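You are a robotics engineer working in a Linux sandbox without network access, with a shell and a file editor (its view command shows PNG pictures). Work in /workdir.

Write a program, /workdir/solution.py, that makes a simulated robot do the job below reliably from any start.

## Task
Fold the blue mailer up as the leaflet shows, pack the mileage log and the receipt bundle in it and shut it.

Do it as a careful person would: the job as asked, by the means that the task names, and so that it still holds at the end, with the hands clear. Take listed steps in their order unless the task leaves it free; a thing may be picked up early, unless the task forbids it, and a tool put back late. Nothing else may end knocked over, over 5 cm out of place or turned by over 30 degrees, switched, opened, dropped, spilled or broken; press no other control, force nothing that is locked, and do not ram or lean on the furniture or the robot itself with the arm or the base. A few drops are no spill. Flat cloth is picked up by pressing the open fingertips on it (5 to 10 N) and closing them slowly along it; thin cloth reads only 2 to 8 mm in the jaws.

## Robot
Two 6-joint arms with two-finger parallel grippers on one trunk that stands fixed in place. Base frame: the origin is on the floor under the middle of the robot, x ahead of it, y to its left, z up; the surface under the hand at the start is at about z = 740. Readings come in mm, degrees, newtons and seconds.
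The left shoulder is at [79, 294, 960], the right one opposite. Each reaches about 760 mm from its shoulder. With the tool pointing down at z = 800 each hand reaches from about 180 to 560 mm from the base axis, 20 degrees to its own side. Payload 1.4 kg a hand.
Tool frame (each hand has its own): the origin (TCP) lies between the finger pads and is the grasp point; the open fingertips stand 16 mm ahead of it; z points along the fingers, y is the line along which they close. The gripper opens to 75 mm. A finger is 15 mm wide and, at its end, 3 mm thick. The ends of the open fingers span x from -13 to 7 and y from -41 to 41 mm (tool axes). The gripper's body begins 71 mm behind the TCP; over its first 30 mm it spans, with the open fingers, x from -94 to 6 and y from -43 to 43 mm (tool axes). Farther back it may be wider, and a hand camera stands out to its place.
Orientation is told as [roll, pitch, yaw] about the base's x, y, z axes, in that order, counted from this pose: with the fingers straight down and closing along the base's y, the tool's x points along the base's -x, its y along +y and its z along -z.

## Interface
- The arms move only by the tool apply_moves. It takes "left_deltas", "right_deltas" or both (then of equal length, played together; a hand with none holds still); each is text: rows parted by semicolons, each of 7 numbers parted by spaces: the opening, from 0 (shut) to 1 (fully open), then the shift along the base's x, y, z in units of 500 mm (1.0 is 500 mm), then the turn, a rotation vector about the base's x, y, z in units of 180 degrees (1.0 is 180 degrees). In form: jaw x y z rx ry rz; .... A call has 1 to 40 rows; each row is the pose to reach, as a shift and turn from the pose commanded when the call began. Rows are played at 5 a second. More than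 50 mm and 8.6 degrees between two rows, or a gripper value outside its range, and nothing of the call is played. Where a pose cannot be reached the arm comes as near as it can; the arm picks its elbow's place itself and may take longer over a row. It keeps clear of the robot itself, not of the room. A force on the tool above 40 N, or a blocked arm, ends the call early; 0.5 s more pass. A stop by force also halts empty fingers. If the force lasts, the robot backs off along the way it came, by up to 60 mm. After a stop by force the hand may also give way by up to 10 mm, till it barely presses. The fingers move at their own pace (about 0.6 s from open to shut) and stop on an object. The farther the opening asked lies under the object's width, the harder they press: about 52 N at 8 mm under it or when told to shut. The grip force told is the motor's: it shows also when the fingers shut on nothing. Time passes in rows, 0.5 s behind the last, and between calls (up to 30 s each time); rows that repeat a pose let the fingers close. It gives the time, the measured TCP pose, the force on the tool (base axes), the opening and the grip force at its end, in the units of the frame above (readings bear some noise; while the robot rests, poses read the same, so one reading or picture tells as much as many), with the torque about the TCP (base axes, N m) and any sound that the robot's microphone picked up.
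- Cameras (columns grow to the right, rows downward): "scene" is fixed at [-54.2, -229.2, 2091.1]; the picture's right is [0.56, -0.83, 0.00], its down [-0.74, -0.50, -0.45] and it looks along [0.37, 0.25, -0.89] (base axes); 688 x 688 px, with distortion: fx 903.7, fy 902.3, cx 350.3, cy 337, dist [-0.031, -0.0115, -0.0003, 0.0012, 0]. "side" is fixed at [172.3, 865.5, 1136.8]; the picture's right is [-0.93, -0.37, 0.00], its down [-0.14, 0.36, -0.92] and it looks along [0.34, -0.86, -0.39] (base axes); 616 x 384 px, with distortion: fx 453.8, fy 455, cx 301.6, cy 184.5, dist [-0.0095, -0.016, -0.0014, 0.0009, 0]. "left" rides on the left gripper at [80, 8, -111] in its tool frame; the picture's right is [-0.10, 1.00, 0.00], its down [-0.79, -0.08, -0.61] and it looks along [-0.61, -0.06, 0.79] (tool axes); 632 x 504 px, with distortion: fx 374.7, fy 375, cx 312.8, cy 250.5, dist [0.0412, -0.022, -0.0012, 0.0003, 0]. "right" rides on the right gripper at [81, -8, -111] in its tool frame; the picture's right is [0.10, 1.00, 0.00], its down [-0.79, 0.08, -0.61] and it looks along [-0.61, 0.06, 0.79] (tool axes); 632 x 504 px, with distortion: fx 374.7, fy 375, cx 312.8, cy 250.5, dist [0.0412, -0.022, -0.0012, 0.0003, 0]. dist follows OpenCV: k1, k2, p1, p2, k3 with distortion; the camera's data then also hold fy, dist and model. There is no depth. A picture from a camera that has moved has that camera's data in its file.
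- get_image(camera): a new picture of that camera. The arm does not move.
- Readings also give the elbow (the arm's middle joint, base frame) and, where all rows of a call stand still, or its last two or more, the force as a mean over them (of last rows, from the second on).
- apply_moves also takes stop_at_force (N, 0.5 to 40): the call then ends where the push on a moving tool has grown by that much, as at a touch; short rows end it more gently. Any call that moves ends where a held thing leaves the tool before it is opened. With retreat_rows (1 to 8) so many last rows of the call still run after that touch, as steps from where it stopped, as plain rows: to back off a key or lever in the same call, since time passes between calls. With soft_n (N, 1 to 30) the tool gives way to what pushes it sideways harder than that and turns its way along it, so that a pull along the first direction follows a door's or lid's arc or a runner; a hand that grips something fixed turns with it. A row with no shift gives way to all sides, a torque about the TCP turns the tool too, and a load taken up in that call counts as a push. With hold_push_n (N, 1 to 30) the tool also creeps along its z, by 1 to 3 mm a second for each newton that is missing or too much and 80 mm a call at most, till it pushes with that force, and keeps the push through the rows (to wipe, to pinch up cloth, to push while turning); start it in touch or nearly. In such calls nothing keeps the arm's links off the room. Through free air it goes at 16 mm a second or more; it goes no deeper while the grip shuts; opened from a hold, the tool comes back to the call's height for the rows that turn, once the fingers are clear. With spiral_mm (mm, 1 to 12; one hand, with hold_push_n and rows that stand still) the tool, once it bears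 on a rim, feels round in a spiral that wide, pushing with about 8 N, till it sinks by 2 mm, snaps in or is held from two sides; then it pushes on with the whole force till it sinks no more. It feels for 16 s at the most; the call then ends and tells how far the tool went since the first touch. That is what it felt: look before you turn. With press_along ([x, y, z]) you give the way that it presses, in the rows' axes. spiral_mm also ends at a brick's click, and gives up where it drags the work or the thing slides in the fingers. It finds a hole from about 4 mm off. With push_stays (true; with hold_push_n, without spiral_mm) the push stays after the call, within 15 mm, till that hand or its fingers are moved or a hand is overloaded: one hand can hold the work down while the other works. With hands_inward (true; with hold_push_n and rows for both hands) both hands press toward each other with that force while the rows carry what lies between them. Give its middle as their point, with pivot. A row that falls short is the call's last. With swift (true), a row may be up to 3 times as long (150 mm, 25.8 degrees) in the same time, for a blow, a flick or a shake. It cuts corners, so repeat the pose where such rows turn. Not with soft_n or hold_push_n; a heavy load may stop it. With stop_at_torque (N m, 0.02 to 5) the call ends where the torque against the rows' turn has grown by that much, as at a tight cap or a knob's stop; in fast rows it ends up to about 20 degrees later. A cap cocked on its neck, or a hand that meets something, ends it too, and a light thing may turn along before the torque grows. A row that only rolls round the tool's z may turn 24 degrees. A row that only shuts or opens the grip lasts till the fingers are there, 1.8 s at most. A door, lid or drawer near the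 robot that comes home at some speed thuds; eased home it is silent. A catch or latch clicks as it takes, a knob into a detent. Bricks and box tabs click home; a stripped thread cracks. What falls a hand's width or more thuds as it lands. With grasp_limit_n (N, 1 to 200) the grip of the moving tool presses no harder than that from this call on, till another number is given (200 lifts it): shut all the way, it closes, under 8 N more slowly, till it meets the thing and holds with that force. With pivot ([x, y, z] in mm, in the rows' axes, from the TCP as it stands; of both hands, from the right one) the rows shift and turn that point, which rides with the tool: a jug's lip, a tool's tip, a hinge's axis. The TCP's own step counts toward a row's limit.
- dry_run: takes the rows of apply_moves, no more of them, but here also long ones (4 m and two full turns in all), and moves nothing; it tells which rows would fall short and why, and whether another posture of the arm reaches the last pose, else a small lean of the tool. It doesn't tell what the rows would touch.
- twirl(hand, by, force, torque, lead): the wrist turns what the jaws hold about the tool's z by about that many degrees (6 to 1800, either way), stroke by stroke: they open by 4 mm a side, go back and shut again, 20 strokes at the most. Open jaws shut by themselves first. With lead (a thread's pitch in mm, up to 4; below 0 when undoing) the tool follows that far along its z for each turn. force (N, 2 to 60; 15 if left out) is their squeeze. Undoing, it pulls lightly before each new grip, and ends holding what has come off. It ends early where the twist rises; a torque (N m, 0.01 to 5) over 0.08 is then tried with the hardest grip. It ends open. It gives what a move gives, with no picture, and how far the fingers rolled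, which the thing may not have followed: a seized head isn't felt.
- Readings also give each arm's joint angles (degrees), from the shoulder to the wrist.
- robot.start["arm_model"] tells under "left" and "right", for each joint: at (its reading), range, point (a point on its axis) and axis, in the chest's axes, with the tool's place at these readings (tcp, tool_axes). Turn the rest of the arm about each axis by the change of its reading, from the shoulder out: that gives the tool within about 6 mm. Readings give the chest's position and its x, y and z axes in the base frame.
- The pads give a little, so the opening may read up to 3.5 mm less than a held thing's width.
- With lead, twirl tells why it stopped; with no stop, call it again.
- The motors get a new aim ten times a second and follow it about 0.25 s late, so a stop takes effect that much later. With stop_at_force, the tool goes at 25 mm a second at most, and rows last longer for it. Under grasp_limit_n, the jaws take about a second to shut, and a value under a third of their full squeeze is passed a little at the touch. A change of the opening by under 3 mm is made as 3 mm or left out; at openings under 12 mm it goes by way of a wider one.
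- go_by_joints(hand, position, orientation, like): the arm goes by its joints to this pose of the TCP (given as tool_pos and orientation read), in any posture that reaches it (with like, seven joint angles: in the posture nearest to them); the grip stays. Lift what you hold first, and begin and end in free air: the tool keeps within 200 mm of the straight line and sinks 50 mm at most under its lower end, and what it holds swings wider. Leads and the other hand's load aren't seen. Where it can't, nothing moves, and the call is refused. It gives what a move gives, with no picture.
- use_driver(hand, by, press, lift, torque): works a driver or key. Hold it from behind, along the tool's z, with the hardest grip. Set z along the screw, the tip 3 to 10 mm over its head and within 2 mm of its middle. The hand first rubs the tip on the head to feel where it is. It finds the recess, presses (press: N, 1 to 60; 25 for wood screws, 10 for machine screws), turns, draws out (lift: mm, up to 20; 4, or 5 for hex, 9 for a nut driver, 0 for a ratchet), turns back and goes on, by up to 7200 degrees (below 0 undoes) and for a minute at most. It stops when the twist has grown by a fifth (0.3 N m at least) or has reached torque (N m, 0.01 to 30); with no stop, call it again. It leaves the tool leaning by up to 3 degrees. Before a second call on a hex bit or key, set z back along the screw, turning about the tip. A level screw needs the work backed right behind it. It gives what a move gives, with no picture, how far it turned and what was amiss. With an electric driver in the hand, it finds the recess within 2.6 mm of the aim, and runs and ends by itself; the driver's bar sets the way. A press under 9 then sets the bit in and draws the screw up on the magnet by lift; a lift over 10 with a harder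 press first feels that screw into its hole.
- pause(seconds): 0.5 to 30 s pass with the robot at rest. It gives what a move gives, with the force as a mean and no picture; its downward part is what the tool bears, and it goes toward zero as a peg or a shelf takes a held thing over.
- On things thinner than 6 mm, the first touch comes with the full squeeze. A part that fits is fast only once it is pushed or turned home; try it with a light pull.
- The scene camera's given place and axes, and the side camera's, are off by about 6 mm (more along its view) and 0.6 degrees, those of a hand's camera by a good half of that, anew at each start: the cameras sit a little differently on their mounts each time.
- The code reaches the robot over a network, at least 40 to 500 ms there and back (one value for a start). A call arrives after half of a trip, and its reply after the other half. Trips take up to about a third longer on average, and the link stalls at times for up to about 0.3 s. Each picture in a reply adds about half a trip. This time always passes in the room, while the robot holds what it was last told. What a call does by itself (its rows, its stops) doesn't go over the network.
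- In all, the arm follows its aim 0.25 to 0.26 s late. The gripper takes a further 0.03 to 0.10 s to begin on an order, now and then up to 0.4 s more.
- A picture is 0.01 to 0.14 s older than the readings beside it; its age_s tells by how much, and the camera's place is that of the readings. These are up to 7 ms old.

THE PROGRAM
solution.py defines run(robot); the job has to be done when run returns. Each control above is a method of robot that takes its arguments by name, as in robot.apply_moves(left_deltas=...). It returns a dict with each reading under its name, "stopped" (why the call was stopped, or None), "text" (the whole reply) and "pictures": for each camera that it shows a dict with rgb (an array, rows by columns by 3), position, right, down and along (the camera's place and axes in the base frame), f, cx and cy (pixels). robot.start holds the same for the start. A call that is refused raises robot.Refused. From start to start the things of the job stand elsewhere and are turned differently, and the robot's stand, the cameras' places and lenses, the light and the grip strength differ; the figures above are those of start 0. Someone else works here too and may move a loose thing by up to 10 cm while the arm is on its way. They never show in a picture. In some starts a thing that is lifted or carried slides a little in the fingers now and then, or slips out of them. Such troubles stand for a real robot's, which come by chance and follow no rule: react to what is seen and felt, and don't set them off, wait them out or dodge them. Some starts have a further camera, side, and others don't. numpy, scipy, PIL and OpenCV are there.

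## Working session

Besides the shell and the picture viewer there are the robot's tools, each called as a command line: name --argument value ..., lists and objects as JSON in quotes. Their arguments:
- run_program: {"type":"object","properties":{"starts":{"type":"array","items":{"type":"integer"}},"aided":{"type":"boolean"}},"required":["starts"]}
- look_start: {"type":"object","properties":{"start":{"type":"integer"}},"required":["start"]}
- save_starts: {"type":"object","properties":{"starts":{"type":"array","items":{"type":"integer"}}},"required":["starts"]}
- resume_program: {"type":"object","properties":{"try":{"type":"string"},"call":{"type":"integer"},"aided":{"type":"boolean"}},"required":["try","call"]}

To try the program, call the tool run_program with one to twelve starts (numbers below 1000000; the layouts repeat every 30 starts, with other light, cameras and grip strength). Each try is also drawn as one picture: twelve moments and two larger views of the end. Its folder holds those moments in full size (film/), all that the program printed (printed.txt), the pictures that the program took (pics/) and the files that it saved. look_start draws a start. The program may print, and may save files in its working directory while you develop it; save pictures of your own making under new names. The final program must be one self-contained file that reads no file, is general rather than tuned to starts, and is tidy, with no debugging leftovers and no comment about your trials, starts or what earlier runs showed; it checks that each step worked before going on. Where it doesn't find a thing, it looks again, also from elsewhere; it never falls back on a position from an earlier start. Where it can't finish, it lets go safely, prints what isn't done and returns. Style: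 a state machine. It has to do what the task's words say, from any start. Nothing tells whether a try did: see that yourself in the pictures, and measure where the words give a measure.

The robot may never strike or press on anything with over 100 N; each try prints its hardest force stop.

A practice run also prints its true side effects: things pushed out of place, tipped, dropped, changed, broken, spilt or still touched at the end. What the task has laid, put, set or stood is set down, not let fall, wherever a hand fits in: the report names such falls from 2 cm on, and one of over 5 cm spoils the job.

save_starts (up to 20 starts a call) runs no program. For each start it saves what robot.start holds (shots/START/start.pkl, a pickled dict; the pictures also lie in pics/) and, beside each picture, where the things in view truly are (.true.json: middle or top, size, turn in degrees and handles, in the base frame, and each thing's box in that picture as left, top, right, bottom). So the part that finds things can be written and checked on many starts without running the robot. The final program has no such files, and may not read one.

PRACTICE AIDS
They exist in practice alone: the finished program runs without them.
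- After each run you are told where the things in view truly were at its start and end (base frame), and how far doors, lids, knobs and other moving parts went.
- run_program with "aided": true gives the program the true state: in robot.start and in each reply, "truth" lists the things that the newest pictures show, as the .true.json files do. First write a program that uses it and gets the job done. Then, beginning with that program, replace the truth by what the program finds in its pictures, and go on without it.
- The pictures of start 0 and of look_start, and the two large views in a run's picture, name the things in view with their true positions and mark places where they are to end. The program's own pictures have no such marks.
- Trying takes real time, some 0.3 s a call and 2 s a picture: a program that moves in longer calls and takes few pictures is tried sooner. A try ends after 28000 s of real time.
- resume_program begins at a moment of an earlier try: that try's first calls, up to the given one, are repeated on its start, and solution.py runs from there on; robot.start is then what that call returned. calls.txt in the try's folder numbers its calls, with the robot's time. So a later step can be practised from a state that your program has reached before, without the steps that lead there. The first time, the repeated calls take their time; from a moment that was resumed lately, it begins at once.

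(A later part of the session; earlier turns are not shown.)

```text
start 45: the program ran to its end; ended at 780 s after 357 calls; force stops 0; side effects: none; picture: runs/142_start45/film.png
truly, at the start (base frame, mm): blue mailer middle [291.0, 132.0, 741.0], turned -111.0 degrees; mileage log middle [395.0, -171.0, 752.0], turned -111.0 degrees; blue mailer inside top [295.0, 131.0, 743.0], turned -111.0 degrees; receipt bundle middle [304.0, -128.0, 752.0], turned -120.0 degrees; blue mailer back wall middle [361.0, 106.0, 741.0], turned to -0.0 degrees (shut 90.0, open 0.0); blue mailer left back ear middle [395.0, 200.0, 741.0], turned to 0.0 degrees (shut 90.0, open 0.0); blue mailer left outer wall middle [331.0, 236.0, 741.0], turned to -0.0 degrees (shut 90.0, open 0.0); blue mailer left lid wing middle [461.0, 166.0, 741.0], turned to 0.0 degrees (shut 90.0, open 0.0); blue mailer lid middle [428.0, 80.0, 741.0], turned to -0.0 degrees (shut 90.0, open 0.0); blue mailer left wall top middle [342.0, 265.0, 741.0], turned to -0.0 degrees (shut 90.0, open 0.0); blue mailer left inner wall middle [352.0, 293.0, 741.0], turned to -0.0 degrees (shut 90.0, open 0.0); blue mailer front wall middle [223.0, 158.0, 741.0], turned to 0.0 degrees (shut 90.0, open 0.0); blue mailer left front ear middle [259.0, 251.0, 741.0], turned to -0.0 degrees (shut 90.0, open 0.0); blue mailer right back ear middle [324.0, 13.0, 741.0], turned to 0.0 degrees (shut 90.0, open 0.0); records tray middle [350.0, -149.0, 745.0], turned -115.0 degrees; blue mailer tuck flap middle [493.0, 56.0, 741.0], turned to -0.0 degrees (shut 90.0, open 0.0)
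truly, at the end (base frame, mm): blue mailer middle [373.0, 141.0, 741.0], turned -79.0 degrees; mileage log middle [383.0, 140.0, 751.0], turned -78.0 degrees; blue mailer inside top [377.0, 142.0, 743.0], turned -79.0 degrees; receipt bundle middle [380.0, 140.0, 767.0], turned -80.0 degrees; blue mailer left wall top middle [357.0, 220.0, 796.0], turned to 93.1 degrees (shut 90.0, open 0.0); blue mailer left outer wall middle [357.0, 223.0, 769.0], turned to 89.5 degrees (shut 90.0, open 0.0); blue mailer left front ear middle [331.0, 215.0, 768.0], turned to 89.4 degrees (shut 90.0, open 0.0); blue mailer left inner wall middle [358.0, 216.0, 769.0], turned to 86.2 degrees (shut 90.0, open 0.0); blue mailer left lid wing middle [360.0, 211.0, 775.0], turned to 92.7 degrees (shut 90.0, open 0.0); blue mailer left back ear middle [383.0, 225.0, 767.0], turned to 89.4 degrees (shut 90.0, open 0.0); blue mailer lid middle [373.0, 142.0, 794.0], turned to 91.5 degrees (shut 90.0, open 0.0); records tray middle [350.0, -149.0, 745.0], turned -115.0 degrees; blue mailer front wall middle [327.0, 132.0, 769.0], turned to 89.1 degrees (shut 90.0, open 0.0); blue mailer tuck flap middle [330.0, 133.0, 768.0], turned to 88.1 degrees (shut 90.0, open 0.0); blue mailer back wall middle [418.0, 150.0, 769.0], turned to 91.4 degrees (shut 90.0, open 0.0); blue mailer right wall top middle [388.0, 63.0, 796.0], turned to 94.8 degrees (shut 90.0, open 0.0)
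truly, parts that move: blue mailer back wall turns from 90 (shut) to 0 (open) degrees: -0 at the start, -0.2 to 157.5 on the way, 91.4 at the end; blue mailer left back ear turns from 90 (shut) to 0 (open) degrees: 0 at the start, -68.1 to 154.5 on the way, 89.4 at the end; blue mailer left outer wall turns from 90 (shut) to 0 (open) degrees: -0 at the start, -2.8 to 90.5 on the way, 89.5 at the end; blue mailer left lid wing turns from 90 (shut) to 0 (open) degrees: 0 at the start, -0.9 to 162.4 on the way, 92.7 at the end; blue mailer lid turns from 90 (shut) to 0 (open) degrees: -0 at the start, -3.4 to 91.5 on the way, 91.5 at the end; blue mailer left wall top turns from 90 (shut) to 0 (open) degrees: -0 at the start, -1.1 to 99.1 on the way, 93.1 at the end; blue mailer left inner wall turns from 90 (shut) to 0 (open) degrees: -0 at the start, -0.1 to 111.3 on the way, 86.2 at the end; blue mailer front wall turns from 90 (shut) to 0 (open) degrees: 0 at the start, 0 to 104.7 on the way, 89.1 at the end

start 47: the program ran to its end; ended at 794 s after 356 calls; force stops 0; side effects: none; picture: runs/142_start47/film.png
truly, at the start (base frame, mm): blue mailer middle [277.0, 133.0, 741.0], turned -118.0 degrees; mileage log middle [271.0, -155.0, 752.0], turned 58.0 degrees; blue mailer inside top [280.0, 131.0, 743.0], turned -118.0 degrees; receipt bundle middle [351.0, -214.0, 752.0], turned 49.0 degrees; blue mailer back wall middle [342.0, 98.0, 741.0], turned to -0.0 degrees (shut 90.0, open 0.0); blue mailer left back ear middle [388.0, 187.0, 741.0], turned to 0.0 degrees (shut 90.0, open 0.0); blue mailer lid middle [405.0, 64.0, 741.0], turned to -0.0 degrees (shut 90.0, open 0.0); blue mailer left outer wall middle [329.0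, 231.0, 741.0], turned to -0.0 degrees (shut 90.0, open 0.0); blue mailer right back ear middle [293.0, 11.0, 741.0], turned to 0.0 degrees (shut 90.0, open 0.0); blue mailer front wall middle [212.0, 168.0, 741.0], turned to 0.0 degrees (shut 90.0, open 0.0); blue mailer right outer wall middle [224.0, 35.0, 741.0], turned to -0.0 degrees (shut 90.0, open 0.0); blue mailer left lid wing middle [449.0, 144.0, 741.0], turned to 0.0 degrees (shut 90.0, open 0.0); blue mailer left wall top middle [344.0, 258.0, 741.0], turned to -0.0 degrees (shut 90.0, open 0.0); blue mailer left front ear middle [260.0, 255.0, 741.0], turned to -0.0 degrees (shut 90.0, open 0.0); blue mailer right lid wing middle [362.0, -17.0, 741.0], turned to 0.0 degrees (shut 90.0, open 0.0); blue mailer right wall top middle [209.0, 8.0, 741.0], turned to -0.0 degrees (shut 90.0, open 0.0)
truly, at the end (base frame, mm): blue mailer middle [395.0, 132.0, 741.0], turned -81.0 degrees; mileage log middle [406.0, 131.0, 751.0], turned 98.0 degrees; blue mailer inside top [399.0, 133.0, 743.0], turned -81.0 degrees; receipt bundle middle [400.0, 131.0, 767.0], turned 101.0 degrees; blue mailer left wall top middle [383.0, 211.0, 796.0], turned to 93.1 degrees (shut 90.0, open 0.0); blue mailer left front ear middle [356.0, 207.0, 768.0], turned to 89.4 degrees (shut 90.0, open 0.0); blue mailer left outer wall middle [382.0, 215.0, 769.0], turned to 89.5 degrees (shut 90.0, open 0.0); blue mailer left inner wall middle [383.0, 208.0, 769.0], turned to 86.1 degrees (shut 90.0, open 0.0); blue mailer left lid wing middle [385.0, 203.0, 775.0], turned to 90.4 degrees (shut 90.0, open 0.0); blue mailer left back ear middle [408.0, 215.0, 767.0], turned to 89.4 degrees (shut 90.0, open 0.0); records tray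 middle [311.0, -185.0, 745.0], turned 54.0 degrees; blue mailer lid middle [396.0, 132.0, 794.0], turned to 91.5 degrees (shut 90.0, open 0.0); blue mailer front wall middle [349.0, 125.0, 769.0], turned to 89.1 degrees (shut 90.0, open 0.0); blue mailer tuck flap middle [352.0, 125.0, 768.0], turned to 88.0 degrees (shut 90.0, open 0.0); blue mailer back wall middle [441.0, 139.0, 769.0], turned to 91.4 degrees (shut 90.0, open 0.0); mailer leaflet middle [634.0, 282.0, 873.0], turned -96.0 degrees
truly, parts that move: blue mailer back wall turns from 90 (shut) to 0 (open) degrees: -0 at the start, -0.3 to 154.6 on the way, 91.4 at the end; blue mailer left back ear turns from 90 (shut) to 0 (open) degrees: 0 at the start, -60 to 158.8 on the way, 89.4 at the end; blue mailer lid turns from 90 (shut) to 0 (open) degrees: -0 at the start, -3 to 91.5 on the way, 91.5 at the end; blue mailer left outer wall turns from 90 (shut) to 0 (open) degrees: -0 at the start, -3.5 to 90.5 on the way, 89.5 at the end; blue mailer right back ear turns from 90 (shut) to 0 (open) degrees: 0 at the start, -59.9 to 155.7 on the way, 89.4 at the end; blue mailer front wall turns from 90 (shut) to 0 (open) degrees: 0 at the start, 0 to 104.4 on the way, 89.1 at the end; blue mailer right outer wall turns from 90 (shut) to 0 (open) degrees: -0 at the start, -0.6 to 90.4 on the way, 89.5 at the end; blue mailer left lid wing turns from 90 (shut) to 0 (open) degrees: 0 at the start, 0 to 156.6 on the way, 90.4 at the end

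start 48: the program ran to its end; ended at 746 s after 358 calls; force stops 0; side effects: none; picture: runs/142_start48/film.png
truly, at the start (base frame, mm): blue mailer middle [243.0, 121.0, 741.0], turned -85.0 degrees; mileage log middle [384.0, -210.0, 752.0], turned 105.0 degrees; blue mailer inside top [247.0, 121.0, 743.0], turned -85.0 degrees; receipt bundle middle [483.0, -191.0, 752.0], turned 96.0 degrees; blue mailer back wall middle [317.0, 128.0, 741.0], turned to -0.0 degrees (shut 90.0, open 0.0); blue mailer lid middle [389.0, 134.0, 741.0], turned to -0.0 degrees (shut 90.0, open 0.0); blue mailer right back ear middle [324.0, 28.0, 741.0], turned to 0.0 degrees (shut 90.0, open 0.0); blue mailer right lid wing middle [397.0, 43.0, 741.0], turned to 0.0 degrees (shut 90.0, open 0.0); blue mailer left back ear middle [306.0, 227.0, 741.0], turned to 0.0 degrees (shut 90.0, open 0.0); blue mailer right outer wall middle [253.0, 10.0, 741.0], turned to -0.0 degrees (shut 90.0, open 0.0); blue mailer left lid wing middle [380.0, 226.0, 741.0], turned to 0.0 degrees (shut 90.0, open 0.0); blue mailer left outer wall middle [233.0, 231.0, 741.0], turned to -0.0 degrees (shut 90.0, open 0.0); blue mailer front wall middle [170.0, 114.0, 741.0], turned to 0.0 degrees (shut 90.0, open 0.0); blue mailer right wall top middle [256.0, -21.0, 741.0], turned to -0.0 degrees (shut 90.0, open 0.0); blue mailer tuck flap middle [457.0, 141.0, 741.0], turned to -0.0 degrees (shut 90.0, open 0.0); blue mailer right front ear middle [180.0, 15.0, 741.0], turned to -0.0 degrees (shut 90.0, open 0.0)
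truly, at the end (base frame, mm): blue mailer middle [391.0, 142.0, 741.0], turned -81.0 degrees; mileage log middle [398.0, 147.0, 751.0], turned 99.0 degrees; blue mailer inside top [395.0, 143.0, 743.0], turned -81.0 degrees; receipt bundle middle [394.0, 141.0, 767.0], turned -83.0 degrees; blue mailer left wall top middle [379.0, 221.0, 796.0], turned to 91.5 degrees (shut 90.0, open 0.0); blue mailer left outer wall middle [378.0, 225.0, 769.0], turned to 89.5 degrees (shut 90.0, open 0.0); blue mailer left inner wall middle [380.0, 217.0, 770.0], turned to 87.8 degrees (shut 90.0, open 0.0); blue mailer left lid wing middle [382.0, 213.0, 775.0], turned to 90.7 degrees (shut 90.0, open 0.0); blue mailer left back ear middle [405.0, 225.0, 767.0], turned to 89.4 degrees (shut 90.0, open 0.0); records tray middle [433.0, -201.0, 745.0], turned 101.0 degrees; blue mailer lid middle [392.0, 142.0, 794.0], turned to 91.5 degrees (shut 90.0, open 0.0); blue mailer front wall middle [345.0, 135.0, 769.0], turned to 89.1 degrees (shut 90.0, open 0.0); blue mailer tuck flap middle [348.0, 135.0, 768.0], turned to 88.0 degrees (shut 90.0, open 0.0); blue mailer back wall middle [437.0, 149.0, 769.0], turned to 91.4 degrees (shut 90.0, open 0.0); blue mailer right wall top middle [404.0, 63.0, 796.0], turned to 94.7 degrees (shut 90.0, open 0.0); blue mailer right lid wing middle [404.0, 72.0, 775.0], turned to 91.4 degrees (shut 90.0, open 0.0)
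truly, parts that move: blue mailer back wall turns from 90 (shut) to 0 (open) degrees: -0 at the start, -0.4 to 157.5 on the way, 91.4 at the end; blue mailer lid turns from 90 (shut) to 0 (open) degrees: -0 at the start, -6.3 to 91.5 on the way, 91.5 at the end; blue mailer right back ear turns from 90 (shut) to 0 (open) degrees: 0 at the start, -68 to 152.8 on the way, 89.4 at the end; blue mailer right lid wing turns from 90 (shut) to 0 (open) degrees: 0 at the start, 0 to 156.6 on the way, 91.4 at the end; blue mailer left back ear turns from 90 (shut) to 0 (open) degrees: 0 at the start, -68.1 to 148.8 on the way, 89.4 at the end; blue mailer right outer wall turns from 90 (shut) to 0 (open) degrees: -0 at the start, -2 to 90 on the way, 89.5 at the end; blue mailer left lid wing turns from 90 (shut) to 0 (open) degrees: 0 at the start, -0.2 to 159.4 on the way, 90.7 at the end; blue mailer left outer wall turns from 90 (shut) to 0 (open) degrees: -0 at the start, -2.4 to 90.4 on the way, 89.5 at the end

start 49: the program ran to its end; ended at 829 s after 392 calls; force stops 0; side effects: none; picture: runs/142_start49/film.png
truly, at the start (base frame, mm): blue mailer middle [253.0, 153.0, 741.0], turned -91.0 degrees; mileage log middle [266.0, -293.0, 752.0], turned 123.0 degrees; blue mailer inside top [257.0, 153.0, 743.0], turned -91.0 degrees; receipt bundle middle [353.0, -244.0, 752.0], turned 114.0 degrees; blue mailer back wall middle [328.0, 152.0, 741.0], turned to -0.0 degrees (shut 90.0, open 0.0); blue mailer right back ear middle [324.0, 52.0, 741.0], turned to 0.0 degrees (shut 90.0, open 0.0); blue mailer lid middle [400.0, 151.0, 741.0], turned to -0.0 degrees (shut 90.0, open 0.0); blue mailer right lid wing middle [398.0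, 59.0, 741.0], turned to 0.0 degrees (shut 90.0, open 0.0); blue mailer right outer wall middle [251.0, 42.0, 741.0], turned to -0.0 degrees (shut 90.0, open 0.0); blue mailer left back ear middle [328.0, 252.0, 741.0], turned to 0.0 degrees (shut 90.0, open 0.0); blue mailer right wall top middle [251.0, 11.0, 741.0], turned to -0.0 degrees (shut 90.0, open 0.0); blue mailer front wall middle [180.0, 155.0, 741.0], turned to 0.0 degrees (shut 90.0, open 0.0); blue mailer left lid wing middle [401.0, 242.0, 741.0], turned to 0.0 degrees (shut 90.0, open 0.0); blue mailer tuck flap middle [468.0, 149.0, 741.0], turned to -0.0 degrees (shut 90.0, open 0.0); blue mailer left outer wall middle [255.0, 264.0, 741.0], turned to -0.0 degrees (shut 90.0, open 0.0); blue mailer right front ear middle [179.0, 55.0, 741.0], turned to -0.0 degrees (shut 90.0, open 0.0)
truly, at the end (base frame, mm): blue mailer middle [426.0, 133.0, 741.0], turned -86.0 degrees; mileage log middle [436.0, 129.0, 751.0], turned -85.0 degrees; blue mailer inside top [430.0, 134.0, 743.0], turned -86.0 degrees; receipt bundle middle [427.0, 128.0, 767.0], turned 94.0 degrees; records tray middle [310.0, -269.0, 745.0], turned 119.0 degrees; blue mailer left wall top middle [420.0, 213.0, 796.0], turned to 91.6 degrees (shut 90.0, open 0.0); blue mailer left front ear middle [393.0, 211.0, 768.0], turned to 89.4 degrees (shut 90.0, open 0.0); blue mailer left outer wall middle [420.0, 217.0, 769.0], turned to 89.5 degrees (shut 90.0, open 0.0); blue mailer left inner wall middle [420.0, 210.0, 770.0], turned to 87.6 degrees (shut 90.0, open 0.0); blue mailer left lid wing middle [422.0, 205.0, 775.0], turned to 91.0 degrees (shut 90.0, open 0.0); blue mailer left back ear middle [446.0, 215.0, 767.0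], turned to 89.4 degrees (shut 90.0, open 0.0); blue mailer front wall middle [380.0, 130.0, 769.0], turned to 89.1 degrees (shut 90.0, open 0.0); blue mailer lid middle [427.0, 133.0, 794.0], turned to 91.5 degrees (shut 90.0, open 0.0); blue mailer tuck flap middle [383.0, 130.0, 768.0], turned to 88.0 degrees (shut 90.0, open 0.0); blue mailer back wall middle [472.0, 137.0, 769.0], turned to 91.4 degrees (shut 90.0, open 0.0); blue mailer right wall top middle [433.0, 53.0, 796.0], turned to 94.6 degrees (shut 90.0, open 0.0)
truly, parts that move: blue mailer back wall turns from 90 (shut) to 0 (open) degrees: -0 at the start, -0.4 to 152.2 on the way, 91.4 at the end; blue mailer right back ear turns from 90 (shut) to 0 (open) degrees: 0 at the start, -49 to 151.9 on the way, 89.4 at the end; blue mailer lid turns from 90 (shut) to 0 (open) degrees: -0 at the start, -2.7 to 91.5 on the way, 91.5 at the end; blue mailer right lid wing turns from 90 (shut) to 0 (open) degrees: 0 at the start, 0 to 159.1 on the way, 93.8 at the end; blue mailer right outer wall turns from 90 (shut) to 0 (open) degrees: -0 at the start, -0.4 to 90.1 on the way, 89.5 at the end; blue mailer left back ear turns from 90 (shut) to 0 (open) degrees: 0 at the start, -49 to 152.1 on the way, 89.4 at the end; blue mailer right wall top turns from 90 (shut) to 0 (open) degrees: -0 at the start, -0 to 98.9 on the way, 94.6 at the end; blue mailer front wall turns from 90 (shut) to 0 (open) degrees: 0 at the start, -0.5 to 105.1 on the way, 89.1 at the end

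start 50: the program ran to its end; ended at 755 s after 371 calls; force stops 0; side effects: none; picture: runs/142_start50/film.png
truly, at the start (base frame, mm): blue mailer middle [389.0, 226.0, 741.0], turned -56.0 degrees; mileage log middle [447.0, -178.0, 752.0], turned 111.0 degrees; blue mailer inside top [392.0, 228.0, 743.0], turned -56.0 degrees; receipt bundle middle [543.0, -149.0, 752.0], turned 102.0 degrees; blue mailer left front ear middle [272.0, 268.0, 741.0], turned to -0.0 degrees (shut 90.0, open 0.0); blue mailer front wall middle [328.0, 184.0, 741.0], turned to 0.0 degrees (shut 90.0, open 0.0); blue mailer left outer wall middle [326.0, 318.0, 741.0], turned to -0.0 degrees (shut 90.0, open 0.0); blue mailer left wall top middle [309.0, 343.0, 741.0], turned to -0.0 degrees (shut 90.0, open 0.0); blue mailer left inner wall middle [292.0, 368.0, 741.0], turned to -0.0 degrees (shut 90.0, open 0.0); blue mailer left back ear middle [392.0, 349.0, 741.0], turned to 0.0 degrees (shut 90.0, open 0.0); blue mailer back wall middle [450.0, 268.0, 741.0], turned to -0.0 degrees (shut 90.0, open 0.0); blue mailer right front ear middle [385.0, 103.0, 741.0], turned to -0.0 degrees (shut 90.0, open 0.0); blue mailer right outer wall middle [451.0, 134.0, 741.0], turned to -0.0 degrees (shut 90.0, open 0.0); blue mailer left lid wing middle [458.0, 384.0, 741.0], turned to 0.0 degrees (shut 90.0, open 0.0); blue mailer right back ear middle [505.0, 184.0, 741.0], turned to 0.0 degrees (shut 90.0, open 0.0); blue mailer right wall top middle [469.0, 109.0, 741.0], turned to -0.0 degrees (shut 90.0, open 0.0)
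truly, at the end (base frame, mm): blue mailer middle [360.0, 143.0, 741.0], turned -74.0 degrees; mileage log middle [374.0, 139.0, 751.0], turned 106.0 degrees; blue mailer inside top [364.0, 144.0, 743.0], turned -74.0 degrees; receipt bundle middle [372.0, 136.0, 767.0], turned 104.0 degrees; blue mailer left wall top middle [338.0, 220.0, 797.0], turned to 90.2 degrees (shut 90.0, open 0.0); blue mailer left outer wall middle [337.0, 223.0, 769.0], turned to 89.5 degrees (shut 90.0, open 0.0); blue mailer left back ear middle [363.0, 227.0, 767.0], turned to 89.4 degrees (shut 90.0, open 0.0); blue mailer left inner wall middle [339.0, 217.0, 770.0], turned to 89.0 degrees (shut 90.0, open 0.0); blue mailer left lid wing middle [341.0, 213.0, 775.0], turned to 89.8 degrees (shut 90.0, open 0.0); blue mailer left front ear middle [312.0, 213.0, 768.0], turned to 89.4 degrees (shut 90.0, open 0.0); blue mailer lid middle [361.0, 143.0, 794.0], turned to 91.5 degrees (shut 90.0, open 0.0); blue mailer back wall middle [404.0, 156.0, 769.0], turned to 91.4 degrees (shut 90.0, open 0.0); blue mailer tuck flap middle [318.0, 131.0, 768.0], turned to 88.0 degrees (shut 90.0, open 0.0); blue mailer front wall middle [315.0, 130.0, 769.0], turned to 89.1 degrees (shut 90.0, open 0.0); records tray middle [495.0, -163.0, 745.0], turned 107.0 degrees; blue mailer right lid wing middle [382.0, 76.0, 775.0], turned to 94.7 degrees (shut 90.0, open 0.0)
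truly, parts that move: blue mailer left front ear turns from 90 (shut) to 0 (open) degrees: -0 at the start, -0 to 160.8 on the way, 89.4 at the end; blue mailer front wall turns from 90 (shut) to 0 (open) degrees: 0 at the start, -0.1 to 104.2 on the way, 89.1 at the end; blue mailer left outer wall turns from 90 (shut) to 0 (open) degrees: -0 at the start, -2.9 to 90.4 on the way, 89.5 at the end; blue mailer left wall top turns from 90 (shut) to 0 (open) degrees: -0 at the start, -1.4 to 95 on the way, 90.2 at the end; blue mailer left inner wall turns from 90 (shut) to 0 (open) degrees: -0 at the start, -0 to 110.7 on the way, 89 at the end; blue mailer left back ear turns from 90 (shut) to 0 (open) degrees: 0 at the start, -66.7 to 155.3 on the way, 89.4 at the end; blue mailer back wall turns from 90 (shut) to 0 (open) degrees: -0 at the start, -0.1 to 157 on the way, 91.4 at the end; blue mailer right front ear turns from 90 (shut) to 0 (open) degrees: -0 at the start, -0 to 155 on the way, 89.4 at the end

start 51: the program ran to its end; ended at 713 s after 352 calls; force stops 0; side effects: none; picture: runs/142_start51/film.png
truly, at the start (base frame, mm): blue mailer middle [259.0, 240.0, 741.0], turned -75.0 degrees; mileage log middle [419.0, -141.0, 752.0], turned 174.0 degrees; blue mailer inside top [263.0, 241.0, 743.0], turned -75.0 degrees; receipt bundle middle [437.0, -43.0, 752.0], turned 164.0 degrees; blue mailer left back ear middle [303.0, 355.0, 741.0], turned to 0.0 degrees (shut 90.0, open 0.0); blue mailer back wall middle [330.0, 259.0, 741.0], turned to -0.0 degrees (shut 90.0, open 0.0); blue mailer left lid wing middle [376.0, 366.0, 741.0], turned to 0.0 degrees (shut 90.0, open 0.0); blue mailer lid middle [400.0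, 277.0, 741.0], turned to -0.0 degrees (shut 90.0, open 0.0); blue mailer left outer wall middle [230.0, 347.0, 741.0], turned to -0.0 degrees (shut 90.0, open 0.0); blue mailer left wall top middle [222.0, 377.0, 741.0], turned to -0.0 degrees (shut 90.0, open 0.0); blue mailer left inner wall middle [214.0, 406.0, 741.0], turned to -0.0 degrees (shut 90.0, open 0.0); blue mailer tuck flap middle [466.0, 295.0, 741.0], turned to -0.0 degrees (shut 90.0, open 0.0); blue mailer right back ear middle [354.0, 162.0, 741.0], turned to 0.0 degrees (shut 90.0, open 0.0); blue mailer left front ear middle [163.0, 317.0, 741.0], turned to -0.0 degrees (shut 90.0, open 0.0); blue mailer front wall middle [187.0, 221.0, 741.0], turned to 0.0 degrees (shut 90.0, open 0.0); blue mailer right lid wing middle [424.0, 189.0, 741.0], turned to 0.0 degrees (shut 90.0, open 0.0)
truly, at the end (base frame, mm): blue mailer middle [384.0, 138.0, 741.0], turned -78.0 degrees; mileage log middle [396.0, 133.0, 751.0], turned -78.0 degrees; blue mailer inside top [388.0, 139.0, 743.0], turned -78.0 degrees; receipt bundle middle [391.0, 135.0, 767.0], turned -77.0 degrees; blue mailer left wall top middle [368.0, 217.0, 796.0], turned to 92.1 degrees (shut 90.0, open 0.0); blue mailer left outer wall middle [367.0, 220.0, 769.0], turned to 89.5 degrees (shut 90.0, open 0.0); blue mailer left front ear middle [341.0, 211.0, 768.0], turned to 89.4 degrees (shut 90.0, open 0.0); blue mailer left inner wall middle [368.0, 213.0, 770.0], turned to 87.1 degrees (shut 90.0, open 0.0); blue mailer left lid wing middle [371.0, 208.0, 775.0], turned to 92.7 degrees (shut 90.0, open 0.0); blue mailer left back ear middle [393.0, 222.0, 767.0], turned to 89.4 degrees (shut 90.0, open 0.0); blue mailer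 lid middle [384.0, 138.0, 794.0], turned to 91.5 degrees (shut 90.0, open 0.0); blue mailer front wall middle [338.0, 129.0, 769.0], turned to 89.1 degrees (shut 90.0, open 0.0); blue mailer tuck flap middle [341.0, 129.0, 768.0], turned to 88.0 degrees (shut 90.0, open 0.0); blue mailer back wall middle [429.0, 148.0, 769.0], turned to 91.4 degrees (shut 90.0, open 0.0); blue mailer right wall top middle [401.0, 60.0, 796.0], turned to 94.8 degrees (shut 90.0, open 0.0); blue mailer right lid wing middle [400.0, 69.0, 775.0], turned to 92.5 degrees (shut 90.0, open 0.0)
truly, parts that move: blue mailer left back ear turns from 90 (shut) to 0 (open) degrees: 0 at the start, -59.2 to 150.4 on the way, 89.4 at the end; blue mailer back wall turns from 90 (shut) to 0 (open) degrees: -0 at the start, -0.4 to 155.2 on the way, 91.4 at the end; blue mailer left lid wing turns from 90 (shut) to 0 (open) degrees: 0 at the start, -1 to 157.6 on the way, 92.7 at the end; blue mailer lid turns from 90 (shut) to 0 (open) degrees: -0 at the start, -3 to 91.5 on the way, 91.5 at the end; blue mailer left outer wall turns from 90 (shut) to 0 (open) degrees: -0 at the start, -2.7 to 90.5 on the way, 89.5 at the end; blue mailer left wall top turns from 90 (shut) to 0 (open) degrees: -0 at the start, -0.7 to 99.3 on the way, 92.1 at the end; blue mailer left inner wall turns from 90 (shut) to 0 (open) degrees: -0 at the start, -0 to 111.2 on the way, 87.1 at the end; blue mailer tuck flap turns from 90 (shut) to 0 (open) degrees: -0 at the start, -0 to 134.2 on the way, 88 at the end

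start 52: the program ran to its end; ended at 835 s after 429 calls; force stops 0; side effects: none; picture: runs/142_start52/film.png
truly, at the start (base frame, mm): blue mailer middle [277.0, 63.0, 741.0], turned -90.0 degrees; mileage log middle [375.0, -273.0, 752.0], turned 90.0 degrees; blue mailer inside top [281.0, 63.0, 743.0], turned -90.0 degrees; receipt bundle middle [475.0, -280.0, 752.0], turned 81.0 degrees; blue mailer front wall middle [203.0, 64.0, 741.0], turned to 0.0 degrees (shut 90.0, open 0.0); blue mailer back wall middle [351.0, 63.0, 741.0], turned to -0.0 degrees (shut 90.0, open 0.0); blue mailer right outer wall middle [276.0, -48.0, 741.0], turned to -0.0 degrees (shut 90.0, open 0.0); blue mailer right front ear middle [203.0, -36.0, 741.0], turned to -0.0 degrees (shut 90.0, open 0.0); blue mailer right back ear middle [348.0, -37.0, 741.0], turned to 0.0 degrees (shut 90.0, open 0.0); blue mailer left outer wall middle [277.0, 174.0, 741.0], turned to -0.0 degrees (shut 90.0, open 0.0); blue mailer right wall top middle [276.0, -79.0, 741.0], turned to -0.0 degrees (shut 90.0, open 0.0); blue mailer left front ear middle [205.0, 164.0, 741.0], turned to -0.0 degrees (shut 90.0, open 0.0); blue mailer left back ear middle [350.0, 163.0, 741.0], turned to 0.0 degrees (shut 90.0, open 0.0); blue mailer lid middle [423.0, 62.0, 741.0], turned to -0.0 degrees (shut 90.0, open 0.0); blue mailer left wall top middle [277.0, 205.0, 741.0], turned to -0.0 degrees (shut 90.0, open 0.0); blue mailer right inner wall middle [275.0, -109.0, 741.0], turned to -0.0 degrees (shut 90.0, open 0.0)
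truly, at the end (base frame, mm): blue mailer middle [481.0, 203.0, 741.0], turned -111.0 degrees; mileage log middle [485.0, 193.0, 751.0], turned 71.0 degrees; receipt bundle middle [478.0, 194.0, 767.0], turned -108.0 degrees; blue mailer tuck flap middle [438.0, 220.0, 853.0], turned to 42.6 degrees (shut 90.0, open 0.0); records tray middle [425.0, -277.0, 745.0], turned 86.0 degrees; blue mailer left front ear middle [485.0, 288.0, 768.0], turned to 89.4 degrees (shut 90.0, open 0.0); blue mailer left lid wing middle [506.0, 269.0, 810.0], turned to 94.5 degrees (shut 90.0, open 0.0); blue mailer left wall top middle [510.0, 278.0, 796.0], turned to 92.9 degrees (shut 90.0, open 0.0); blue mailer front wall middle [438.0, 220.0, 769.0], turned to 89.5 degrees (shut 90.0, open 0.0); blue mailer left outer wall middle [511.0, 281.0, 769.0], turned to 89.5 degrees (shut 90.0, open 0.0); blue mailer left inner wall middle [509.0, 274.0, 769.0], turned to 86.3 degrees (shut 90.0, open 0.0); blue mailer lid middle [492.0, 199.0, 826.0], turned to 49.4 degrees (shut 90.0, open 0.0); blue mailer right lid wing middle [454.0, 136.0, 810.0], turned to 87.7 degrees (shut 90.0, open 0.0); blue mailer right wall top middle [452.0, 128.0, 796.0], turned to 94.3 degrees (shut 90.0, open 0.0); blue mailer back wall middle [524.0, 187.0, 769.0], turned to 90.4 degrees (shut 90.0, open 0.0); blue mailer right outer wall middle [451.0, 125.0, 769.0], turned to 89.5 degrees (shut 90.0, open 0.0)
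truly, parts that move: blue mailer front wall turns from 90 (shut) to 0 (open) degrees: 0 at the start, 0 to 105.1 on the way, 89.5 at the end; blue mailer back wall turns from 90 (shut) to 0 (open) degrees: -0 at the start, -0.4 to 152.4 on the way, 90.4 at the end; blue mailer right outer wall turns from 90 (shut) to 0 (open) degrees: -0 at the start, -0.5 to 90 on the way, 89.5 at the end; blue mailer right front ear turns from 90 (shut) to 0 (open) degrees: -0 at the start, -0 to 158.1 on the way, 89.4 at the end; blue mailer right back ear turns from 90 (shut) to 0 (open) degrees: 0 at the start, -55.3 to 146.9 on the way, 89.4 at the end; blue mailer left outer wall turns from 90 (shut) to 0 (open) degrees: -0 at the start, -1.8 to 90.5 on the way, 89.5 at the end; blue mailer right wall top turns from 90 (shut) to 0 (open) degrees: -0 at the start, -0 to 98.7 on the way, 94.3 at the end; blue mailer left front ear turns from 90 (shut) to 0 (open) degrees: -0 at the start, -0 to 159.6 on the way, 89.4 at the end

start 53: the program ran to its end; ended at 810 s after 371 calls; force stops 0; side effects: none; picture: runs/142_start53/film.png
truly, at the start (base frame, mm): blue mailer middle [269.0, 270.0, 741.0], turned -62.0 degrees; mileage log middle [300.0, -77.0, 752.0], turned 20.0 degrees; blue mailer inside top [273.0, 272.0, 743.0], turned -62.0 degrees; receipt bundle middle [327.0, -173.0, 752.0], turned 11.0 degrees; records tray middle [314.0, -125.0, 745.0], turned 16.0 degrees; blue mailer right inner wall middle [349.0, 118.0, 741.0], turned to -0.0 degrees (shut 90.0, open 0.0); blue mailer right front ear middle [251.0, 148.0, 741.0], turned to -0.0 degrees (shut 90.0, open 0.0); blue mailer back wall middle [335.0, 304.0, 741.0],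 turned to -0.0 degrees (shut 90.0, open 0.0); blue mailer right wall top middle [335.0, 144.0, 741.0], turned to -0.0 degrees (shut 90.0, open 0.0); blue mailer front wall middle [204.0, 236.0, 741.0], turned to 0.0 degrees (shut 90.0, open 0.0); blue mailer right back ear middle [380.0, 215.0, 741.0], turned to 0.0 degrees (shut 90.0, open 0.0); blue mailer right outer wall middle [320.0, 171.0, 741.0], turned to -0.0 degrees (shut 90.0, open 0.0); blue mailer left back ear middle [287.0, 392.0, 741.0], turned to 0.0 degrees (shut 90.0, open 0.0); blue mailer lid middle [399.0, 338.0, 741.0], turned to -0.0 degrees (shut 90.0, open 0.0); blue mailer left outer wall middle [218.0, 368.0, 741.0], turned to -0.0 degrees (shut 90.0, open 0.0); blue mailer right lid wing middle [441.0, 256.0, 741.0], turned to 0.0 degrees (shut 90.0, open 0.0)
truly, at the end (base frame, mm): blue mailer middle [399.0, 137.0, 741.0], turned -80.0 degrees; mileage log middle [404.0, 137.0, 751.0], turned 99.0 degrees; blue mailer inside top [403.0, 138.0, 743.0], turned -80.0 degrees; receipt bundle middle [405.0, 135.0, 767.0], turned 98.0 degrees; blue mailer left wall top middle [386.0, 216.0, 796.0], turned to 91.3 degrees (shut 90.0, open 0.0); blue mailer left outer wall middle [385.0, 219.0, 769.0], turned to 89.5 degrees (shut 90.0, open 0.0); blue mailer left lid wing middle [389.0, 206.0, 775.0], turned to 95.4 degrees (shut 90.0, open 0.0); blue mailer lid middle [399.0, 137.0, 794.0], turned to 91.5 degrees (shut 90.0, open 0.0); blue mailer front wall middle [353.0, 129.0, 769.0], turned to 89.1 degrees (shut 90.0, open 0.0); blue mailer tuck flap middle [356.0, 130.0, 768.0], turned to 88.0 degrees (shut 90.0, open 0.0); records tray middle [314.0, -125.0, 745.0], turned 16.0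 degrees; blue mailer back wall middle [444.0, 145.0, 769.0], turned to 91.4 degrees (shut 90.0, open 0.0); mailer leaflet middle [628.0, 324.0, 873.0], turned -81.0 degrees; blue mailer right wall top middle [412.0, 58.0, 796.0], turned to 94.7 degrees (shut 90.0, open 0.0); blue mailer right lid wing middle [412.0, 67.0, 775.0], turned to 93.1 degrees (shut 90.0, open 0.0); blue mailer right inner wall middle [412.0, 62.0, 769.0], turned to 84.5 degrees (shut 90.0, open 0.0)
truly, parts that move: blue mailer right inner wall turns from 90 (shut) to 0 (open) degrees: -0 at the start, -0.1 to 110 on the way, 84.5 at the end; blue mailer right front ear turns from 90 (shut) to 0 (open) degrees: -0 at the start, -0 to 155.8 on the way, 89.4 at the end; blue mailer back wall turns from 90 (shut) to 0 (open) degrees: -0 at the start, -0.3 to 156.2 on the way, 91.4 at the end; blue mailer right wall top turns from 90 (shut) to 0 (open) degrees: -0 at the start, -0 to 99 on the way, 94.7 at the end; blue mailer front wall turns from 90 (shut) to 0 (open) degrees: 0 at the start, 0 to 106.6 on the way, 89.1 at the end; blue mailer right back ear turns from 90 (shut) to 0 (open) degrees: 0 at the start, -62.7 to 156.9 on the way, 89.4 at the end; blue mailer right outer wall turns from 90 (shut) to 0 (open) degrees: -0 at the start, -0.5 to 90.2 on the way, 89.5 at the end; blue mailer left back ear turns from 90 (shut) to 0 (open) degrees: 0 at the start, -62.8 to 156.6 on the way, 89.4 at the end

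start 54: the program ran to its end; ended at 749 s after 359 calls; force stops 0; side effects: none; picture: runs/142_start54/film.png
truly, at the start (base frame, mm): blue mailer middle [250.0, 293.0, 741.0], turned -90.0 degrees; mileage log middle [322.0, -94.0, 752.0], turned 3.0 degrees; blue mailer inside top [254.0, 293.0, 743.0], turned -90.0 degrees; receipt bundle middle [320.0, -194.0, 752.0], turned -6.0 degrees; blue mailer right inner wall middle [250.0, 121.0, 741.0], turned to -0.0 degrees (shut 90.0, open 0.0); records tray middle [321.0, -144.0, 745.0], turned -1.0 degrees; blue mailer right wall top middle [250.0, 151.0, 741.0], turned to -0.0 degrees (shut 90.0, open 0.0); blue mailer back wall middle [324.0, 293.0, 741.0], turned to -0.0 degrees (shut 90.0, open 0.0); blue mailer left back ear middle [322.0, 393.0, 741.0], turned to 0.0 degrees (shut 90.0, open 0.0); blue mailer lid middle [396.0, 293.0, 741.0], turned to -0.0 degrees (shut 90.0, open 0.0); blue mailer right outer wall middle [250.0, 182.0, 741.0], turned to -0.0 degrees (shut 90.0, open 0.0); blue mailer left outer wall middle [250.0, 404.0, 741.0], turned to -0.0 degrees (shut 90.0, open 0.0); blue mailer left lid wing middle [396.0, 385.0, 741.0], turned to 0.0 degrees (shut 90.0, open 0.0); blue mailer right back ear middle [322.0, 193.0, 741.0], turned to 0.0 degrees (shut 90.0, open 0.0); blue mailer front wall middle [176.0, 293.0, 741.0], turned to 0.0 degrees (shut 90.0, open 0.0); blue mailer left wall top middle [250.0, 435.0, 741.0], turned to -0.0 degrees (shut 90.0, open 0.0)
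truly, at the end (base frame, mm): blue mailer middle [383.0, 140.0, 741.0], turned -79.0 degrees; mileage log middle [395.0, 131.0, 751.0], turned 99.0 degrees; blue mailer inside top [387.0, 140.0, 743.0], turned -79.0 degrees; receipt bundle middle [390.0, 134.0, 767.0], turned 101.0 degrees; blue mailer left wall top middle [368.0, 218.0, 796.0], turned to 92.4 degrees (shut 90.0, open 0.0); blue mailer left front ear middle [341.0, 213.0, 768.0], turned to 89.4 degrees (shut 90.0, open 0.0); blue mailer left outer wall middle [367.0, 222.0, 769.0], turned to 89.5 degrees (shut 90.0, open 0.0); blue mailer left inner wall middle [369.0, 215.0, 770.0], turned to 86.9 degrees (shut 90.0, open 0.0); blue mailer left lid wing middle [371.0, 211.0, 775.0], turned to 88.9 degrees (shut 90.0, open 0.0); blue mailer left back ear middle [393.0, 223.0, 767.0], turned to 89.4 degrees (shut 90.0, open 0.0); blue mailer lid middle [383.0, 140.0, 794.0], turned to 91.5 degrees (shut 90.0, open 0.0); records tray middle [321.0, -144.0, 745.0], turned -1.0 degrees; blue mailer front wall middle [337.0, 131.0, 769.0], turned to 89.1 degrees (shut 90.0, open 0.0); blue mailer tuck flap middle [340.0, 131.0, 768.0], turned to 88.0 degrees (shut 90.0, open 0.0); blue mailer back wall middle [428.0, 148.0, 769.0], turned to 91.4 degrees (shut 90.0, open 0.0); blue mailer right wall top middle [398.0, 61.0, 796.0], turned to 94.4 degrees (shut 90.0, open 0.0)
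truly, parts that move: blue mailer right inner wall turns from 90 (shut) to 0 (open) degrees: -0 at the start, -0 to 110.9 on the way, 84.8 at the end; blue mailer right wall top turns from 90 (shut) to 0 (open) degrees: -0 at the start, -0 to 99.1 on the way, 94.4 at the end; blue mailer back wall turns from 90 (shut) to 0 (open) degrees: -0 at the start, -0.5 to 158.1 on the way, 91.4 at the end; blue mailer left back ear turns from 90 (shut) to 0 (open) degrees: 0 at the start, -70 to 151.7 on the way, 89.4 at the end; blue mailer lid turns from 90 (shut) to 0 (open) degrees: -0 at the start, -2.6 to 91.5 on the way, 91.5 at the end; blue mailer right outer wall turns from 90 (shut) to 0 (open) degrees: -0 at the start, -1.9 to 90.3 on the way, 89.5 at the end; blue mailer left outer wall turns from 90 (shut) to 0 (open) degrees: -0 at the start, -3.7 to 90.4 on the way, 89.5 at the end; blue mailer left lid wing turns from 90 (shut) to 0 (open) degrees: 0 at the start, 0 to 157.3 on the way, 88.9 at the end
```

```bash
cd /workdir; for r in runs/142_*; do echo "== $r"; grep -v '^  look\|^CP\|^\[\|^  flat\|^  seat\|^  item\|^  held\|^  watch' $r/log.txt | grep -v "heard: click'\]" | cut -c1-170 | head -14; done
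```

```text
== runs/142_start33
   >> 453.6 ['stopped in row 3 (right hand): LEFT']
!! bundle work work>work>pack>pick call 225 snap 57
Trouble in trying to pack the receipt bundle: the fingers do not have the receipt bundle
The mailer is folded, packed and shut.
== runs/142_start35
   >> 114.4 ['stopped in row 2 (left hand): LEFT']
   >> 734.9 ['stopped in row 4 (left hand): LEFT']
!! shut work work>work call 358 snap 97
Trouble in trying to shut the lid: the check fails
!! shut work work>work call 376 snap 103
Trouble in trying to shut the lid: the check fails
The mailer is folded, packed and shut.
== runs/142_start39
   >> 120.8 ['stopped in row 2 (left hand): LEFT']
The mailer is folded, packed and shut.
== runs/142_start45
   >> 458.5 ['stopped in row 3 (right hand): LEFT']
The mailer is folded, packed and shut.
== runs/142_start47
The mailer is folded, packed and shut.
== runs/142_start48
   >> 158.6 ['the right forearm leant on something, up to 5 N']
   >> 164.2 ['the right forearm leant on something, up to 4 N']
   >> 167.1 ['the right forearm leant on something, up to 4 N']
The mailer is folded, packed and shut.
== runs/142_start49
!! bw take_hold take_hold>hold_base>pinch_base>pinch call 36 snap 12
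Trouble in trying to fold up the back wall: the right fingers have shut on nothing
   >> 367.7 ['stopped in row 3 (left hand): LEFT']
   >> 511.7 ['stopped in row 3 (right hand): LEFT']
The mailer is folded, packed and shut.
== runs/142_start50
   >> 106.3 ['stopped in row 2 (left hand): LEFT']
   >> 287.2 ['stopped in row 3 (left hand): LEFT']
   >> 294.9 ['stopped in row 3 (left hand): LEFT']
The mailer is folded, packed and shut.
== runs/142_start51
The mailer is folded, packed and shut.
== runs/142_start52
   >> 432.5 ['stopped in row 1 (right hand): LEFT']
!! shut work work>work call 364 snap 99
Trouble in trying to shut the lid: the check fails
!! shut work work>work>shut_lid>enter_tuck>look>look call 374 snap 105
Trouble in trying to shut the lid: the right camera does not show the mailer where it should be
!! shut take_hold take_hold>stand_to_shut>stand_at>pinch_front>pinch call 394 snap 114
Trouble in trying to shut the lid: the right fingers have shut on nothing
!! shut take_hold take_hold>stand_to_shut>stand_at>pinch_front>go call 410 snap 120
Trouble in trying to shut the lid: the right hand finds no clear way to [389. 174. 841.]
!! shut take_hold take_hold>stand_to_shut>stand_at>pinch_front>go call 423 snap 126
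Trouble in trying to shut the lid: the right hand finds no clear way to [390. 174. 841.]
Not done: shut the lid
== runs/142_start53
   >> 122.9 ['stopped in row 2 (left hand): LEFT']
!! rears work work>work call 162 snap 39
Trouble in trying to turn in the right ears: the check fails
The mailer is folded, packed and shut.
== runs/142_start54
   >> 112.7 ['stopped in row 2 (left hand): LEFT']
   >> 116.1 ['stopped in row 4 (left hand): LEFT']
   >> 162.1 ['the right forearm leant on something, up to 5 N']
   >> 167.7 ['the right forearm leant on something, up to 5 N']
   >> 170.5 ['the right forearm leant on something, up to 4 N']
The mailer is folded, packed and shut.
```

```bash
cd /workdir; for r in 35 52; do echo == $r; grep -n '^CP pre_shut' runs/142_start$r/log.txt; sed -n '/^CP pre_shut/,$p' runs/142_start$r/log.txt | grep -v '^CP\|^\[TROUBLE' | sed 's/fw=.*lid=/lid=/; s/| TRUE.*tilt/|T tilt/' | cut -c1-150 | head -32; done
```

```text
== 35
95:CP pre_shut call 317 t 708.3
111:CP pre_shut_364 call 364 t 792.0
116:CP pre_shut_382 call 382 t 846.7
  look 78 right 36/43 at [391.5 141.9 741.5] 8 tilt 0 fw=86 bw=91 tf=40 lfe=90 lbe=90 llw=93 low=91 lwt=90 liw=87 rfe=90 rbe=90 rlw=91 row=90 rwt=93 r
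  look 79 left 76/84 at [393.4 139.3 741.5] 8 tilt 0 fw=91 bw=90 tf=42 lfe=90 lbe=90 llw=91 low=91 lwt=90 liw=87 rfe=90 rbe=90 rlw=91 row=90 rwt=93 ri
  watch seen 12/103 true 15/95 [389.1 133.6] [389. 130.] w 44.4 F [0.6, 0.3, 3.4]
  watch seen 27/97 true 28/92 [389.9 134.1] [389. 130.] w 44.4 F [1.4, 0.0, 3.1]
  watch seen 41/100 true 40/99 [392.2 134.8] [389. 130.] w 31.9 F [-0.2, -0.2, 6.8]
   >> 734.9 ['stopped in row 4 (left hand): LEFT']
  watch seen 46/104 true 46/101 [411.3 133.1] [408. 129.] w 26.1 F [-4.9, 0.3, 6.1]
  watch seen 37/152 true 57/73 [415.3 119.4] [448. 128.] w 20.9 F [-2.6, 1.1, 2.0]
  watch seen 41/136 true 58/70 [419.  117.9] [449. 126.] w 30.7 F [-0.1, 0.7, 1.0]
  watch seen 48/131 true 60/70 [422.2 117.3] [449. 125.] w 33.6 F [1.3, -0.4, 1.1]
  watch seen 66/71 true 65/70 [451.6 128.9] [450. 124.] w 33.6 F [1.1, -1.5, 1.3]
!! shut work work>work call 358 snap 97
Trouble in trying to shut the lid: the check fails
!! shut work work>work call 376 snap 103
Trouble in trying to shut the lid: the check fails
[shut] t=897 box [462, 75, 741] 22 tilt 0 fw=91 bw=91 l=53 tf=47 llw=90 low=90 lwt=92 liw=87
The mailer is folded, packed and shut.
== 52
96:CP pre_shut call 323 t 677.1
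112:CP pre_shut_370 call 370 t 752.8
  look 78 right 61/71 at [390.5 145.5 741.5] 9 tilt 0 fw=91 bw=90 tf=36 lfe=90 lbe=90 llw=93 low=90 lwt=91 liw=87 rfe=90 rbe=90 rlw=83 row=90 rwt=93 r
  look 79 left 89/91 at [394.  141.3 741.5] 8 tilt 0 fw=91 bw=90 tf=37 lfe=90 lbe=90 llw=94 low=90 lwt=92 liw=87 rfe=90 rbe=90 rlw=84 row=90 rwt=93 ri
  watch seen 22/92 true 23/79 [391.  146.8] [402. 136.] w 44.9 F [0.3, -0.2, 4.9]
  watch seen 45/79 true 43/80 [396.2 148.3] [407. 137.] w 32.9 F [-0.9, -0.3, 4.2]
  watch seen 43/152 true 55/55 [396.9 148.3] [444. 137.] w 18.6 F [-2.4, 1.0, 2.7]
  watch seen 32/136 true 58/53 [400.3 148.8] [445. 137.] w 28.8 F [0.7, -0.3, 1.7]
  watch seen 32/134 true 61/52 [398.7 149.2] [445. 137.] w 31.7 F [2.7, -0.8, 2.2]
  watch seen 45/128 true 64/52 [403.4 150. ] [445. 137.] w 31.7 F [0.7, -0.8, 0.8]
  watch seen 56/126 true 70/52 [401.3 149.5] [445. 137.] w 31.7 F [0.1, -0.2, 1.3]
  watch seen 62/131 true 76/52 [400.9 149.8] [445. 137.] w 31.7 F [0.0, 0.0, 1.4]
  watch seen 65/125 true 77/52 [400.1 149.8] [445. 137.] w 34.5 F [-0.7, 0.0, 2.0]
!! shut work work>work call 364 snap 99
Trouble in trying to shut the lid: the check fails
  look 104 right -/- at [401.4 149.5 741.5] -4 tilt 0 fw=91 bw=90 l=36 tf=90 lfe=90 lbe=90 llw=94 low=90 lwt=89 liw=87 rfe=90 rbe=90 rlw=84 row=90 rwt
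!! shut work work>work>shut_lid>enter_tuck>look>look call 374 snap 105
Trouble in trying to shut the lid: the right camera does not show the mailer where it should be
  look 112 scene 54/80 at [449.6 155.2 741.5] -10 tilt 0 fw=89 bw=93 l=49 tf=89 lfe=90 lbe=90 llw=94 low=91 lwt=89 liw=87 rfe=90 rbe=90 rlw=77 row=91 
  look 113 right 62/101 at [449.5 156.9 741.5] -11 tilt 0 fw=89 bw=92 l=52 tf=87 lfe=90 lbe=90 llw=94 low=91 lwt=89 liw=87 rfe=90 rbe=90 rlw=69 row=89
!! shut take_hold take_hold>stand_to_shut>stand_at>pinch_front>pinch call 394 snap 114
Trouble in trying to shut the lid: the right fingers have shut on nothing
!! shut take_hold take_hold>stand_to_shut>stand_at>pinch_front>go call 410 snap 120
Trouble in trying to shut the lid: the right hand finds no clear way to [389. 174. 841.]
!! shut take_hold take_hold>stand_to_shut>stand_at>pinch_front>go call 423 snap 126
Trouble in trying to shut the lid: the right hand finds no clear way to [390. 174. 841.]
Not done: shut the lid
```

```bash
cd /workdir; cat > dev/t4.py <<'E'
import sys,re,glob
for pat in sys.argv[1:]:
  for d in sorted(glob.glob(f'/workdir/runs/{pat}*')):
    L=open(d+'/log.txt').read().split('\n'); o=''; x0=None
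    for l in L:
        m=re.match(r'\[(tuck|lwing)\].*?( l=(-?\d+))? tf=(\d+)',l)
        if m and m[1]=='tuck': o+=f'free {m[4]} '
        m=re.match(r'\s+watch seen (-?\d+)/(-?\d+) true (-?\d+)/(-?\d+) \[.*?\] \[\s*(\d+)\.',l)
        if m:
            x0=x0 or int(m[5]); o+=f'{m[3]}/{m[4]}'+(f'({m[1]}/{m[2]})' if abs(int(m[1])-int(m[3]))>7 or abs(int(m[2])-int(m[4]))>12 else '')+(f'{int(m[5])-x0:+d}' if abs(int(m[5])-x0)>2 else '')+' '; x0=int(m[5])
        if l.startswith('!! shut'): o+='!! '
        m=re.match(r'\[shut\].* l=(\d+)',l)
        if m: o+='END '+m[1]
    print(d.split('/')[-1].replace('start',''),o)
E
python3 dev/t4.py 142_ 122_
```

```text
142_33 free 51 13/103 15/108 21/109 19/121-3 29/124(17/124) 34/123(25/124) 43/122 54/121 63/119 72/118 END 92
142_35 free 42 15/95 28/92 40/99 46/101+19 57/73(37/152)+40 58/70(41/136) 60/70(48/131) 65/70 !! !! END 53
142_39 free 56 14/96 20/113 30/120 42/125 51/126+3 58/125+7 62/123+12 65/122+7 END 92
142_45 free 43 14/94 15/115 17/127 22/131 26/134 35/132 51/126-6 63/122-7 END 92
142_47 free 65 13/101 19/103 20/120 31/120 41/120 50/120 60/120 69/120 END 92
142_48 free 54 15/99 25/100 31/117 37/127 46/127 55/127 63/126 68/125 END 92
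142_49 free 58 16/98 22/99 30/116 41/117 50/118+3 59/116+5 65/112+9 70/110+12 END 92
142_50 free 61 12/101 18/102 18/120 20/133-6 26/134 34/131-5 45/130-8 60/126-9 70/122-7 END 92
142_51 free 53 14/95 10/125-3 17/134 25/134 32/134 46/131 58/130 69/127 END 92
142_52 free 35 23/79(22/92) 43/80+5 55/55(43/152)+37 58/53(32/136) 61/52(32/134) 64/52(45/128) 70/52(56/126) 76/52(62/131) 77/52(65/125) !! !! !! !! !! 
142_53 free 58 15/99 22/100 26/121 36/121 46/121 55/121 64/121 71/119+3 END 92
142_54 free 54 14/98 15/120 21/126 31/126 41/126 50/125 61/124 67/123 END 92
122_32 free 67 END 92
122_33 
122_34 free 66 END 92
122_36 free 56 !! !! !! !! !! 
122_37 free 54 END 92
122_38 free 64 END 92
122_40 free 42 END 92
122_41 free 66 END 92
122_42 
122_43 free 58 END 92
122_44 free 53 END 92
122_46 free 59 END 92
```

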